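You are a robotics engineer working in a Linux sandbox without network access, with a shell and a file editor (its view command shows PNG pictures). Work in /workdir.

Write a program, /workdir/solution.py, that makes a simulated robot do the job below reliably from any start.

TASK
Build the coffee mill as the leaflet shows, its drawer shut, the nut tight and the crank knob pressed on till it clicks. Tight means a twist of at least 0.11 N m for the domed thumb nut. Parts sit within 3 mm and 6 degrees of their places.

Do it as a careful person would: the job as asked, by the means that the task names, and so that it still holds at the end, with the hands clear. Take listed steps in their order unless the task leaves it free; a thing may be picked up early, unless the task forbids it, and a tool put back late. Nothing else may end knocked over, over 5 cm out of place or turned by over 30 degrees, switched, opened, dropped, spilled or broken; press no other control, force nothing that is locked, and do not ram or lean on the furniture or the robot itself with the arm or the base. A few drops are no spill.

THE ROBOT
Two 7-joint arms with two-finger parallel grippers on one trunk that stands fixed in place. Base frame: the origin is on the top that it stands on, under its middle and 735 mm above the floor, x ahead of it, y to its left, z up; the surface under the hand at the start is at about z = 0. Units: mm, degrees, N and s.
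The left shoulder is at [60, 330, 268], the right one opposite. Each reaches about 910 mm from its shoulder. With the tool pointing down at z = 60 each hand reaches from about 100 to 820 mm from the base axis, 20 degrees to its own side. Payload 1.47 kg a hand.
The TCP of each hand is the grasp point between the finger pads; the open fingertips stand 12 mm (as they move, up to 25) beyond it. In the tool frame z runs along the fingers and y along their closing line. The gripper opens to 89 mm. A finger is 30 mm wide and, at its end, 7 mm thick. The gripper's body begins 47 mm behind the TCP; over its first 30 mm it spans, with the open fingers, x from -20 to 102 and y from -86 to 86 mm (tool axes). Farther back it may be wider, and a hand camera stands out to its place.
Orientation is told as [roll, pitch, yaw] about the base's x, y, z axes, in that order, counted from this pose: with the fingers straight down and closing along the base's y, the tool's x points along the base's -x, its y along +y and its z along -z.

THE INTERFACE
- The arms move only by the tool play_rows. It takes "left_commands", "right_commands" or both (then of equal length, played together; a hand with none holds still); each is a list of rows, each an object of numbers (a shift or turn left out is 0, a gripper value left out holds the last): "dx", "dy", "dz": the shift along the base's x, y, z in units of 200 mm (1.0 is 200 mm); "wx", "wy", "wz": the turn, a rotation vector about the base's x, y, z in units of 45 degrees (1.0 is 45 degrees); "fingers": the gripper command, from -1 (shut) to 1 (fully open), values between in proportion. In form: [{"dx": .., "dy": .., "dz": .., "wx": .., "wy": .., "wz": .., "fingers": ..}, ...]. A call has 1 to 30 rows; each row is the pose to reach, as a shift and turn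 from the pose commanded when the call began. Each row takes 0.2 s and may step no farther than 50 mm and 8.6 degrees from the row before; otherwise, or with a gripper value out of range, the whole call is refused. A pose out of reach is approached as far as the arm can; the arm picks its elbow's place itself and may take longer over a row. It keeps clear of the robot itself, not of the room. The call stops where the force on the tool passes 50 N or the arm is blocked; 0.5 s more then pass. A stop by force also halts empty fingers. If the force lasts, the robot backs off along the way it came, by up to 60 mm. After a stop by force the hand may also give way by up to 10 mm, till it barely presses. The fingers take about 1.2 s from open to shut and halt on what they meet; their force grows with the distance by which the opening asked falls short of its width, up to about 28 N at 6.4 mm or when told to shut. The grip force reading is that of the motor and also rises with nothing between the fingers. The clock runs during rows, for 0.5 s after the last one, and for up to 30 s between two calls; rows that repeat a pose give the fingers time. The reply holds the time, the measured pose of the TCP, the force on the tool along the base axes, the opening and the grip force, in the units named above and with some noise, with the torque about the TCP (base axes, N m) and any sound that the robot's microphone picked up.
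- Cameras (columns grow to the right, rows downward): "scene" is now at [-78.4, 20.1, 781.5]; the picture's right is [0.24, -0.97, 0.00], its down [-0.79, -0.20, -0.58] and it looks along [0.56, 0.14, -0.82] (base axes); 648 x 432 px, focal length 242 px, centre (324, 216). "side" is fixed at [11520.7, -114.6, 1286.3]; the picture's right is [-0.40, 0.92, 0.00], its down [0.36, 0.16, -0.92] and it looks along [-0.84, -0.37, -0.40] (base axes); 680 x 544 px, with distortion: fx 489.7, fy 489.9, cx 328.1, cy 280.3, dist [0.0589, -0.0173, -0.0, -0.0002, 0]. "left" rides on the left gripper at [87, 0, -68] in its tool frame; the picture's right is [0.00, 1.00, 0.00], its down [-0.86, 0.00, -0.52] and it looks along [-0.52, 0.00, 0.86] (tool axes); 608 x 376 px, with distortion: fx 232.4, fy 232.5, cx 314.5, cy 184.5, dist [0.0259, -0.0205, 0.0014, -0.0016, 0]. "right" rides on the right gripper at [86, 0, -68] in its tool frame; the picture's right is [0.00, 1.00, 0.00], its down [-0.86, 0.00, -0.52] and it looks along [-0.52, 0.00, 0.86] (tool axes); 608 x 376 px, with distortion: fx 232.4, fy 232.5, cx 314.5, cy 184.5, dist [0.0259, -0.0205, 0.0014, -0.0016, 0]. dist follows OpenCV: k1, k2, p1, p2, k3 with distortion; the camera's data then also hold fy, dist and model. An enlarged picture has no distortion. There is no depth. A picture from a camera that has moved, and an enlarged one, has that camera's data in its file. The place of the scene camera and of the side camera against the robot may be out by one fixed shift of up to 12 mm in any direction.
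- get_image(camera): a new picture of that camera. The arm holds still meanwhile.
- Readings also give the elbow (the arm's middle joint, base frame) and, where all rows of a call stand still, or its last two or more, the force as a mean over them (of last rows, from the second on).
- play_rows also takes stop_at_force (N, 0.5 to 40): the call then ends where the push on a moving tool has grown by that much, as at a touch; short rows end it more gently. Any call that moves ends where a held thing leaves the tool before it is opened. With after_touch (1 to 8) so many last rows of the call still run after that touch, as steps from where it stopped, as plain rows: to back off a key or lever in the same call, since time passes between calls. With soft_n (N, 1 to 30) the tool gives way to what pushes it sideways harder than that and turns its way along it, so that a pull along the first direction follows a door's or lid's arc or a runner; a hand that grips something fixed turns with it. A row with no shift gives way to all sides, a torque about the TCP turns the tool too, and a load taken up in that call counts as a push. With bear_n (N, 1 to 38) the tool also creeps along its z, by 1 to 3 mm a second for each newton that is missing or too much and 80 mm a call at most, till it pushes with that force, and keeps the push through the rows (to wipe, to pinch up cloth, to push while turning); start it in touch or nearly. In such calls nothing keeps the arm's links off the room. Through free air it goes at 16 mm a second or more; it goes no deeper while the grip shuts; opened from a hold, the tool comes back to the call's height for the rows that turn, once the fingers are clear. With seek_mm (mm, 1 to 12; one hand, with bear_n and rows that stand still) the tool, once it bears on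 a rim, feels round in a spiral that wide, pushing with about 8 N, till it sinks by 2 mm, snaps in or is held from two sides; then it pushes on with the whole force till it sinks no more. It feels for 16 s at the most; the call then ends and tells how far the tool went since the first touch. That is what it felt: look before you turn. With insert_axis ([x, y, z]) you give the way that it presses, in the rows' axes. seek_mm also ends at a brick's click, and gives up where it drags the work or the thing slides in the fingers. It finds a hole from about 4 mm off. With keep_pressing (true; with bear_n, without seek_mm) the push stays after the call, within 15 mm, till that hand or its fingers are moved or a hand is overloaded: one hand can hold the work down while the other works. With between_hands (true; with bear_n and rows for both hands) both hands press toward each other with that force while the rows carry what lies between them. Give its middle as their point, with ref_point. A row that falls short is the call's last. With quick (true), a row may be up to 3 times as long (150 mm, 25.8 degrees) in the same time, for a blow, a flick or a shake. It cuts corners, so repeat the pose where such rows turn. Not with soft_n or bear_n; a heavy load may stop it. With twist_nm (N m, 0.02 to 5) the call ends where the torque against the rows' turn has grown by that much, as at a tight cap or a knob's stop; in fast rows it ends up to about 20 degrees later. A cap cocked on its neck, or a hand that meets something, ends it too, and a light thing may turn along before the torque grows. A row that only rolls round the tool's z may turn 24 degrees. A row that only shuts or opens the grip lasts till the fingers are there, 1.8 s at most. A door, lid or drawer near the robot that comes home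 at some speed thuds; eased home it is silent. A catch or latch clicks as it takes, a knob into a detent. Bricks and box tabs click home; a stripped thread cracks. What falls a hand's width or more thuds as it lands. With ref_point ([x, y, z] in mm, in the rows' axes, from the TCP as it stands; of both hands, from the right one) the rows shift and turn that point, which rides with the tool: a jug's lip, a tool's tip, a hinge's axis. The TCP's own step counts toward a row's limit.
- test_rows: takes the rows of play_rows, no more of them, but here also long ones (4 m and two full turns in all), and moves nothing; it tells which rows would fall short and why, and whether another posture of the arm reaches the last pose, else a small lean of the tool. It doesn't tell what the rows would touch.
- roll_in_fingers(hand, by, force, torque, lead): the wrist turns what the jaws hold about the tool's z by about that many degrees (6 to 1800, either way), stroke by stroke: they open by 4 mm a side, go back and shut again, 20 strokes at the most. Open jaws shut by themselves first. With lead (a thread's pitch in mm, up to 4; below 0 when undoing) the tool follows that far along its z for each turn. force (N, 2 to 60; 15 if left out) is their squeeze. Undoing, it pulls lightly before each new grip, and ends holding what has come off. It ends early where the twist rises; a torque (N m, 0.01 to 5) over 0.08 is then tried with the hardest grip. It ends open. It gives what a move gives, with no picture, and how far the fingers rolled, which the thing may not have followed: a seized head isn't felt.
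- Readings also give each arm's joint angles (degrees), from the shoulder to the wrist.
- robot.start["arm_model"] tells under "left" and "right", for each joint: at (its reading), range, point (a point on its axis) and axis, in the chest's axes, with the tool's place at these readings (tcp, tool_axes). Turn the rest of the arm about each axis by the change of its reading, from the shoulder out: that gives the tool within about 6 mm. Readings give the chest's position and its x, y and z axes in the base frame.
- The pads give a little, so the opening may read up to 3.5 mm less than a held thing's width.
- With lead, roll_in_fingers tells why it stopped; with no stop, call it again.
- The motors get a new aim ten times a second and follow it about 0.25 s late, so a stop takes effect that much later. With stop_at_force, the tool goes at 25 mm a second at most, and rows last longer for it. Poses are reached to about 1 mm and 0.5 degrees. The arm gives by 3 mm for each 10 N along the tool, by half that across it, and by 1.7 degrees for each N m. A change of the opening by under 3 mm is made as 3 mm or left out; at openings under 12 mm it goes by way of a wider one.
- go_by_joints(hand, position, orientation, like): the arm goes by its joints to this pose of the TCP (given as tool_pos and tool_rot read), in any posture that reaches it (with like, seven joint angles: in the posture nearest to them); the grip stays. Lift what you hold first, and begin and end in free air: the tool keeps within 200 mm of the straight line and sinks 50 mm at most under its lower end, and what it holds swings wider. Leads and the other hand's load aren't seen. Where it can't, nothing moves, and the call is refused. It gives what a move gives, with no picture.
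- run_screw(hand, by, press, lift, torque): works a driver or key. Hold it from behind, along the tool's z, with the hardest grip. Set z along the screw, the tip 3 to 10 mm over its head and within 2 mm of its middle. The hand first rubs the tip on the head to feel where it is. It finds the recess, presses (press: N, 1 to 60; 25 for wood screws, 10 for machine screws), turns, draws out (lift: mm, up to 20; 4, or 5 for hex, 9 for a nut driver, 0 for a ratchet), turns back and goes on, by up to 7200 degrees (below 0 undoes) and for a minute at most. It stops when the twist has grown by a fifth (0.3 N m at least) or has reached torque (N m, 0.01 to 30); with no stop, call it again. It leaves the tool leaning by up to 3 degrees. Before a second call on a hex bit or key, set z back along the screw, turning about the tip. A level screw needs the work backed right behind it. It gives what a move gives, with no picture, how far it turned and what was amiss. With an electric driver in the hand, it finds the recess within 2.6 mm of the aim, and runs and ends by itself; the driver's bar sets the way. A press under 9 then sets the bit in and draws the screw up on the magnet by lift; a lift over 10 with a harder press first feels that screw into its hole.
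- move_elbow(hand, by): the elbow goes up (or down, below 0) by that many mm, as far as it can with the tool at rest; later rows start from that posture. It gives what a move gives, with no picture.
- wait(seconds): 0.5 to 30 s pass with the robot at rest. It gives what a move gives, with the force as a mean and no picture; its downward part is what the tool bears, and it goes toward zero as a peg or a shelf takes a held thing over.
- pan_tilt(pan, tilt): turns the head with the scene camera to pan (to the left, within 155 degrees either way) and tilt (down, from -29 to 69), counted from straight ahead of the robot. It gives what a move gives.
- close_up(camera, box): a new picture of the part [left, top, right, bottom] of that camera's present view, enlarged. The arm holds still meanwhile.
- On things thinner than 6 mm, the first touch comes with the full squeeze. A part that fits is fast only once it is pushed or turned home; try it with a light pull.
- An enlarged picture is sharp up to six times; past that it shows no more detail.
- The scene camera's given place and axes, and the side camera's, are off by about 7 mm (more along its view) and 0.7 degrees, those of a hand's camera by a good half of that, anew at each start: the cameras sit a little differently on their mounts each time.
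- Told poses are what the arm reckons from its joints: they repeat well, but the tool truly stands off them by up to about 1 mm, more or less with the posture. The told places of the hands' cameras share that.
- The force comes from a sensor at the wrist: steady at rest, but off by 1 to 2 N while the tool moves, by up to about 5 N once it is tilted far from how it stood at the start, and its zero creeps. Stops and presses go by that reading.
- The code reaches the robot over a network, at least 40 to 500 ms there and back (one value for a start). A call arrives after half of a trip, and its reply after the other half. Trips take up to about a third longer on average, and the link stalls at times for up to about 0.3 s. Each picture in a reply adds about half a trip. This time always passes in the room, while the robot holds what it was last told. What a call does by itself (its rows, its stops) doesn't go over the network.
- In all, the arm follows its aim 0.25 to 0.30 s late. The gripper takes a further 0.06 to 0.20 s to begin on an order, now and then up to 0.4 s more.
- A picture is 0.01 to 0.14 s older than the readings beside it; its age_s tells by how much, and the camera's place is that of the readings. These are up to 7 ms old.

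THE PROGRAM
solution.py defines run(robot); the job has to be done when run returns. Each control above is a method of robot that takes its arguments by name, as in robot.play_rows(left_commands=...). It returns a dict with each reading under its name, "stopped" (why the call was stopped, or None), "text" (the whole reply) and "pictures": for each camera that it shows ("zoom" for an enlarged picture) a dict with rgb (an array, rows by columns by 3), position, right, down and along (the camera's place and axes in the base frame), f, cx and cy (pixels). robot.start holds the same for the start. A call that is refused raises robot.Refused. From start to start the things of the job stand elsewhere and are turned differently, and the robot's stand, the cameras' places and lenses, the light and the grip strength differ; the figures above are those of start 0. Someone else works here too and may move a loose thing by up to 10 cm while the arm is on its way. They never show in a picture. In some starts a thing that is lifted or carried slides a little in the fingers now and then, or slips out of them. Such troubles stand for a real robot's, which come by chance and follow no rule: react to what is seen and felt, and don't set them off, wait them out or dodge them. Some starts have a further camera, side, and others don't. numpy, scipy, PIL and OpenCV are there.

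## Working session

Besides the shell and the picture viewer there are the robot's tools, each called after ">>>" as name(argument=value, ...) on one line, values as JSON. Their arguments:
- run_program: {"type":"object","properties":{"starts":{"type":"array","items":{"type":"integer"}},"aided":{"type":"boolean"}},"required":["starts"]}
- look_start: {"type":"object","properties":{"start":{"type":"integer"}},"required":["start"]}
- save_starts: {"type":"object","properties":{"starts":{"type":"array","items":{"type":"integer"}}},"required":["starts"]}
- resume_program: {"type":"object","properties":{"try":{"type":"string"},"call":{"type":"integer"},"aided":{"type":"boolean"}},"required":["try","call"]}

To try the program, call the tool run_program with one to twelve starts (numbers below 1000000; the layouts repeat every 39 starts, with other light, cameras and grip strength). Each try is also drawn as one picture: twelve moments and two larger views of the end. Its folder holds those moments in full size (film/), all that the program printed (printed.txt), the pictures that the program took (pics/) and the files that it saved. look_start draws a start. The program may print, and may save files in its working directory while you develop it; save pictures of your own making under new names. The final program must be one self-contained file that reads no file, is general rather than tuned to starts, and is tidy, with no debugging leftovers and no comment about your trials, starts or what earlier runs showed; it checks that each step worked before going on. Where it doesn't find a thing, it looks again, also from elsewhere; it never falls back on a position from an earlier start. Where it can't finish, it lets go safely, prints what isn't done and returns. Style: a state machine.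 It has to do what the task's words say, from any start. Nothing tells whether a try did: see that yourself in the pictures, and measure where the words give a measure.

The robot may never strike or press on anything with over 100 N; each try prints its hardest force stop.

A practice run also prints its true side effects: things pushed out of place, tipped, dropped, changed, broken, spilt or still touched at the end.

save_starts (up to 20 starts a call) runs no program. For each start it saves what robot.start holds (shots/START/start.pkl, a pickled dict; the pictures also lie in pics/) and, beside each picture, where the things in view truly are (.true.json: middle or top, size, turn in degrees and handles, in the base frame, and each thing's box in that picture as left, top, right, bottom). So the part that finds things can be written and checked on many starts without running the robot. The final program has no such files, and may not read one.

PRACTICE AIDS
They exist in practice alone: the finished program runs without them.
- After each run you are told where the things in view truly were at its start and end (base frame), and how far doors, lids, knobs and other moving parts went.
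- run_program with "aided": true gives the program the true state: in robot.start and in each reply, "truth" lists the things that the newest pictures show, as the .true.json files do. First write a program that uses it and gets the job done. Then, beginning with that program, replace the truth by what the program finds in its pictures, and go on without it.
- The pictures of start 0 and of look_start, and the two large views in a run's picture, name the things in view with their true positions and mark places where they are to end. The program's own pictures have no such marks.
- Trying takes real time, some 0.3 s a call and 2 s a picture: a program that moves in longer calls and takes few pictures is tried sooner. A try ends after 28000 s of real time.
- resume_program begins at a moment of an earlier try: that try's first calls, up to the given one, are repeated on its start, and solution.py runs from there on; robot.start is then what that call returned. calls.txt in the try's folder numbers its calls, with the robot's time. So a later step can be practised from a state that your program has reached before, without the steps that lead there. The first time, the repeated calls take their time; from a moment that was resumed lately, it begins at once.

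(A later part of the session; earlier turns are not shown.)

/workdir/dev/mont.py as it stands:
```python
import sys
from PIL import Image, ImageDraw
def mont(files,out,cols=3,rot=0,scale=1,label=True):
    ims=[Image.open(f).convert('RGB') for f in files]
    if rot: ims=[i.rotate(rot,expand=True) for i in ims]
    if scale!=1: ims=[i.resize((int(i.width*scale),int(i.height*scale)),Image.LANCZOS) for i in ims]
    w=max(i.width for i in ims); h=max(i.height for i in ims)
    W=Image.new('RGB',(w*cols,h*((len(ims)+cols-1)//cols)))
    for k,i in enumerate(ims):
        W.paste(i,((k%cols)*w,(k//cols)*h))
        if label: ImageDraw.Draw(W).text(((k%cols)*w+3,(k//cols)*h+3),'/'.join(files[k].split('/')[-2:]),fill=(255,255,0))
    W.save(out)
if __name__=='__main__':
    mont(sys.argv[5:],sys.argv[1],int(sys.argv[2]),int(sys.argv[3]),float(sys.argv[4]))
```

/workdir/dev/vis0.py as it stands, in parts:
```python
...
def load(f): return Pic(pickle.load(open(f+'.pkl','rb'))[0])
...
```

View /tmp/a.png

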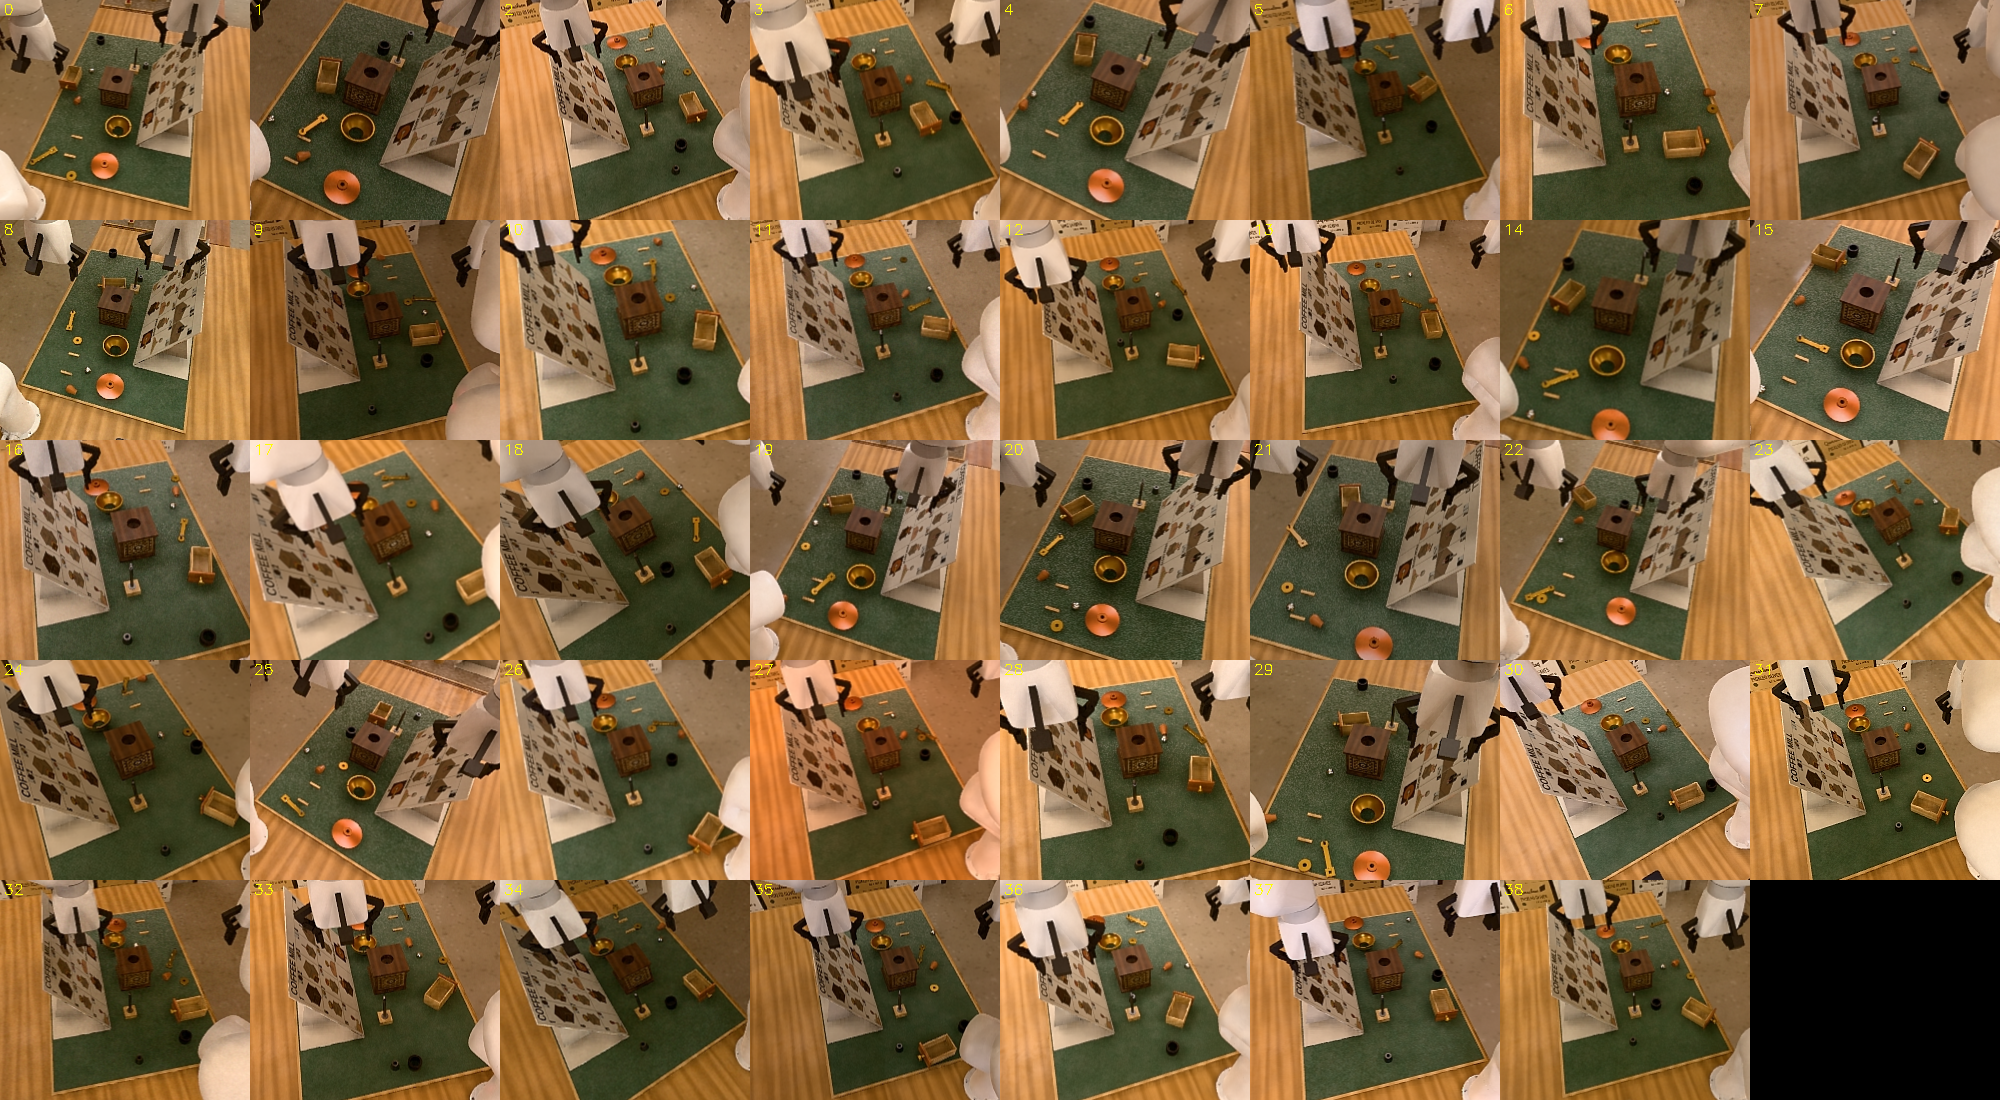

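```bash
cd /workdir; cat dev/meas1.py; cat dev/meas3.py; python3 -c "
import pickle
p=pickle.load(open('dev/par2.pkl','rb')); print({k:round(float(v),2) for k,v in p.items()})
d=pickle.load(open('shots/0/start.pkl','rb')); print(d['arm_model']['left'])"; cd runs/006_start0; python3 ../../dev/mont.py /tmp/a.png 4 180 0.8 casefront2_0.png drawer2_0.png crank2_0.png knob2_0.png nut_0.png nut2_0.png cone_0.png rburr_0.png rburr2_0.png ring_0.png lid2_0.png hopper2_0.png spindle2_0.png spindle_top.png crank_0.png casetop_0.png
```

```text
from vis0 import *
d='/workdir/runs/006_start0/'
L=lambda *n:[load(d+k) for k in n]
par={f'cam{i}':0. for i in range(6)}
par.update(cx=555,cy=149,cyaw=180,tw=62,td=56,tt=8,H=98,bw=62,bd=56,bd2=56,bt=8,ww=56,wd=50,ow=30,oz=50,rr=20.7,rd=12,hr=4.3)
def case(p):
    return [box(-p['bw'],p['bw'],-p['bd'],p['bd2'],0,p['bt']),box(-p['ww'],-p['ow'],-p['wd'],p['wd'],p['bt'],p['oz']),box(p['ow'],p['ww'],-p['wd'],p['wd'],p['bt'],p['oz']),box(-p['ww'],p['ww'],-p['wd'],p['wd'],p['oz'],p['H']-p['tt']),
      box(-p['tw'],p['tw'],-p['td'],p['td'],p['H']-p['tt'],p['H']),lathe([(p['rr'],p['H']),(p['rr']+.1,p['H']),(p['rr']+.1,p['H']+.01),(p['rr'],p['H']+.01)])]
cpose=lambda p:(rv([0,0,p['cyaw']]),np.array([p['cx'],p['cy'],9]))
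pics=L('casetop_0','casefront_0','casefront2_0','caseside_0')
if __name__=='__main__':
    save([draw(p,[(Mesh(case(par)),*cpose(par))],np.zeros(6),1.5) for p in pics],'/tmp/a.png')
from meas1 import *
par=pickle.load(open('par.pkl','rb'))
def ring(r,z,at=(0,0)): return lathe([(r,z),(r+.02,z),(r+.02,z+.02),(r,z+.02)],at=at)
Z=8.7
at=lambda a,b:(lambda p:(np.eye(3),np.array([p[a],p[b],Z])))
cam=np.array([par[f'cam{i}'] for i in range(6)])
ims=[]
def go(build,pose,pics,f1,f2,r1=(24,18,12),r2=(12,8,6,4,3,3),**init):
    global par
    par.update(init); pics=L(*pics) if isinstance(pics[0],str) else pics
    o=[(build,pose,pics)]
    if f1: par=bundle(par,f1.split(),o,r1,False)
    fr=(f1+' '+f2).split(); par=bundle(par,fr,o,r2,prior={k:0.05 for k in fr})
    ims.extend(draw(p,[(Mesh(build(par),1.5),*pose(par))],cam,1) for p in pics)
if __name__=='__main__':
  go(lambda p:[box(-p['ow'],p['ow'],-p['wd'],-p['wd']+.02,p['bt'],p['oz'])],cpose,['casefront_0','casefront2_0'],'','ow oz',r2=(6,4,3,3),oz=55)
  go(lambda p:[ring(p['rr'],p['H']),ring(p['rf'],p['rz']),ring(p['hr'],p['rz'])],cpose,['casetop_1'],'','rz hr',rf=20.7,rz=80,hr=4.6)
  def drawer(p):
    w,l,h,t=p['dw'],p['dl'],p['dh'],p['dt']
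    return [box(-w,-w+t,0,l,0,h),box(w-t,w,0,l,0,h),box(-w+t,w-t,l-t,l,0,h),box(-w+t,w-t,0,t,0,h),box(-p['fw'],p['fw'],-p['ft'],0,0,p['fh']),
      (lambda V,Q:(np.c_[V[:,0],-V[:,2],V[:,1]+p['kz']],Q))(*lathe([(0,p['ft']),(p['ks'],p['ft']),(p['ks'],p['k1']),(p['kr'],p['k2']),(p['kr'],p['k3']),(0,p['k3'])],16))]
  go(drawer,lambda p:(rv([0,0,p['dyaw']]),np.array([p['dx'],p['dy'],Z])),['drawer_0','drawer2_0','casefront_drawer','casefront2_0'],'dx dy dyaw','dw dl dh dt fw ft fh kz ks k1 k2 k3 kr',dx=542,dy=355,dyaw=-90,dw=29.5,dl=96,dh=44,dt=4,fw=36,ft=6,fh=50,kz=25,ks=3.5,k1=13,k2=16,k3=23,kr=8)
  def spindle(p):
    return [lathe([(0,p['sh']),(p['cr'],p['sh']),(p['cr'],p['cz']),(p['sr'],p['cz']),(p['sr'],p['s1']),(0,p['s1'])]),box(-p['q'],p['q'],-p['q'],p['q'],p['s1'],p['s2']),lathe([(0,p['s2']),(3,p['s2']),(3,p['s3']-1),(p['tr'],p['s3']),(0,p['s3'])])]
  go(spindle,lambda p:(rv([p['ta'],p['tb'],0]),np.array([p['sx'],p['sy'],Z])),['spindle_0','spindle_top','spindle_bot','spindle2_0'],'ta tb','cr cz sr s1 s2 s3 q tr',ta=0,tb=0,cr=11,cz=21,sr=5,s1=109,s2=117,s3=127,q=3.5,tr=2.2,sh=18)
  go(lambda p:[lathe([(p['oi'],0),(p['oB'],0),(p['oR'],p['oH']),(p['oi'],p['oH'])])],at('ox','oy'),['cone_0','spindle2_cone','spindle_bot'],'ox oy','oi oB oR oH',oB=13.3)
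  save(ims,'/tmp/a.png',3); ims.clear()
  go(lambda p:[lathe([(p['bi2'],0),(p['bR'],0),(p['bR'],p['bH']),(p['bi'],p['bH'])])],at('bx','by'),['rburr_0','rburr2_0'],'bx by','bi bR bH',bR=20,bi2=15)
  go(lambda p:[lathe([(p['hRn'],0),(p['hRo'],0),(p['hRo'],p['hHn']),(p['h1r'],p['h1z']),(p['h2r'],p['h2z']),(p['hR'],p['hH']),(p['hRi'],p['hH']),(p['h2r']-3,p['h2z']),(p['h1r']-3,p['h1z']),(p['hRn'],p['hHn2'])])],at('hx','hy'),['hopper_0','hopper2_0','casetop_0'],'','hRn hRo hHn hHn2 h1r h2r',hRo=24,hHn=13,hHn2=13,h1r=36,h1z=25,h2r=43.5,h2z=35,hH=44)
  go(lambda p:[lathe([(p['lh'],0),(41,0),(41,p['lz0']),(p['lR'],p['lz0']),(p['lR'],p['lz']),(p['lb'],p['lbz']),(p['lb'],p['lH']),(p['lh'],p['lH'])])],at('lx','ly'),['lid_0','lid2_0'],'','lz0 lz lbz lH',lz0=5,lbz=14)
  go(lambda p:[lathe([(p['rh'],0),(p['rR'],0),(p['rR'],p['rH']),(p['rh'],p['rH'])])],at('rx','ry'),['lid_ring','ring_0'],'rx ry','rh rR rH',rR=16.5)
  def crank(p):
    a,b,H=p['ka'],p['kb'],p['kH']
    return [box(-a,-b,-a,a,0,H),box(b,a,-a,a,0,H),box(-b,b,-a,-b,0,H),box(-b,b,b,a,0,H),box(a,p['kL']-7,-p['kw'],p['kw'],p['kz0'],p['kz1']),lathe([(0,0),(p['kR'],0),(p['kR'],p['kz1']),(p['kp'],p['kz1']),(p['kp'],p['kP']),(0,p['kP'])],at=(p['kL'],0))]
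  go(crank,lambda p:(rv([0,0,p['kyaw']]),np.array([p['kx'],p['ky'],Z])),['crank_0','crank2_0'],'kx ky kyaw','ka kb kH kL kw kz1 kR kp kP',kx=257,ky=311,kyaw=139,ka=11,kb=3.8,kH=8,kL=78,kw=6,kz0=0,kz1=8,kR=10,kp=3,kP=26)
  go(lambda p:[lathe([(0,0),(p['nR'],0),(p['nR'],p['n1']),(p['n2r'],16),(p['n3r'],19),(0,p['nH'])])],at('nx','ny'),['nut_0','nut2_0','casefront_drawer'],'nx ny','nR n1 n2r n3r nH',nx=657,ny=290,nR=11.3,n1=12,n2r=9.5,n3r=5.5,nH=20)
  def kpose(p):
    R=rv([0,0,p['wyaw']])@rv([0,p['wt'],0]); return R,np.array([p['wx'],p['wy'],p['wz']])-R@[0,0,18]
  go(lambda p:[lathe([(3,0),(p['w0'],0),(p['w0'],p['w1z']),(p['w2'],p['w2z']),(p['w3'],p['w3z']),(p['w4'],p['w4z']),(0.01,p['wH']),(0.01,18),(3,18)])],kpose,['knob_0','knob2_0','casefront_drawer','drawer2_0','drawer_0'],'wx wy wz wyaw wt','w0 w1z w2 w2z w3 w3z w4 w4z wH',wx=484,wy=296,wz=21,wyaw=180,wt=77,w0=8.5,w1z=6,w2=12.5,w2z=20,w3=13,w3z=28,w4=10,w4z=34,wH=36)
  save(ims,'/tmp/b.png',4)
  pickle.dump(par,open('par2.pkl','wb'))
{'cam0': 0.72, 'cam1': 0.82, 'cam2': -0.64, 'cam3': -0.4, 'cam4': -0.07, 'cam5': 0.24, 'cx': 555.54, 'cy': 152.11, 'cyaw': 179.92, 'tw': 59.87, 'td': 57.98, 'tt': 7.77, 'H': 97.66, 'bw': 60.62, 'bd': 50.66, 'bd2': 58.65, 'bt': 9.98, 'ww': 53.79, 'wd': 51.96, 'ow': 30.24, 'oz': 55.72, 'rr': 20.66, 'rd': 12.0, 'hr': 4.1, 'hx': 385.41, 'hy': 106.84, 'hR': 45.85, 'hRi': 42.7, 'hH': 44.0, 'hRn': 20.88, 'hHn': 13.22, 'lx': 244.47, 'ly': 120.49, 'lR': 46.39, 'lz': 8.63, 'lb': 13.12, 'lh': 5.61, 'lH': 23.74, 'sx': 715.6, 'sy': 106.83, 'sw': 20.05, 'sh': 18.0, 'rx': 183.11, 'ry': 217.92, 'rR': 16.14, 'rh': 5.6, 'rH': 7.96, 'bx': 863.36, 'by': 301.34, 'bR': 19.36, 'bi': 14.19, 'bH': 30.71, 'ox': 745.81, 'oy': 60.83, 'oR': 9.08, 'oi': 5.49, 'oH': 24.98, 'rf': 20.7, 'rz': 97.91, 'dx': 544.73, 'dy':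 353.77, 'dyaw': -89.79, 'dw': 29.35, 'dl': 94.18, 'dh': 43.14, 'dt': 3.49, 'fw': 35.69, 'ft': 5.82, 'fh': 49.39, 'kz': 24.89, 'ks': 4.19, 'k1': 14.1, 'k2': 18.25, 'k3': 25.64, 'kr': 8.81, 'ta': 0.01, 'tb': 0.02, 'cr': 11.03, 'cz': 20.82, 'sr': 4.99, 's1': 109.08, 's2': 116.88, 's3': 127.03, 'q': 3.11, 'tr': 1.99, 'oB': 13.56, 'bi2': 15.0, 'hRo': 25.09, 'hHn2': 11.45, 'h1r': 34.75, 'h1z': 25.0, 'h2r': 39.91, 'h2z': 35.0, 'lz0': 5.56, 'lbz': 14.71, 'kx': 257.58, 'ky': 309.89, 'kyaw': 139.12, 'ka': 10.89, 'kb': 3.8, 'kH': 7.93, 'kL': 78.18, 'kw': 5.7, 'kz0': 0.0, 'kz1': 7.98, 'kR': 9.97, 'kp': 3.46, 'kP': 25.03, 'nx': 657.57, 'ny': 288.51, 'nR': 11.07, 'n1': 11.98, 'n2r': 9.55, 'n3r': 5.29, 'nH': 20.0, 'wx': 483.81, 'wy': 295.52, 'wz': 20.54, 'wyaw': 177.09, 'wt': 77.39, 'w0': 8.65, 'w1z': 5.59, 'w2': 13.13, 'w2z': 19.54, 'w3': 13.58, 'w3z': 26.19, 'w4': 10.1, 'w4z': 33.34, 'wH': 36.84}
{'at': [43.12, -40.2, -30.81, 133.19, -19.45, 83.12, -158.99], 'range': [[-175.0, 175.0], [-116.0, 118.0], [-175.0, 175.0], [-3.0, 181.0], [-175.0, 175.0], [-95.0, 178.0], [-175.0, 175.0]], 'point': [[60.0, 330.0, 0.0], [60.0, 330.0, 0.0], [-78.0, 459.3, 223.8], [-34.5, 455.3, 252.9], [300.3, 354.3, 284.9], [300.3, 354.3, 284.9], [371.3, 327.0, 187.9]], 'axis': [[0.0, 0.0, -1.0], [0.6835, 0.73, 0.0], [0.4711, -0.4411, -0.7638], [0.3014, 0.8943, -0.3306], [-0.9268, 0.3563, 0.1187], [0.3588, 0.9334, 0.0], [-0.0011, 0.0004, 1.0]], 'slides': [False, False, False, False, False, False, False], 'tcp': [371.5, 326.9, 38.1], 'tool_axes': [[-1.0, 0.0003, -0.0011], [0.0003, 1.0, -0.0004], [0.0011, -0.0004, -1.0]]}
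```

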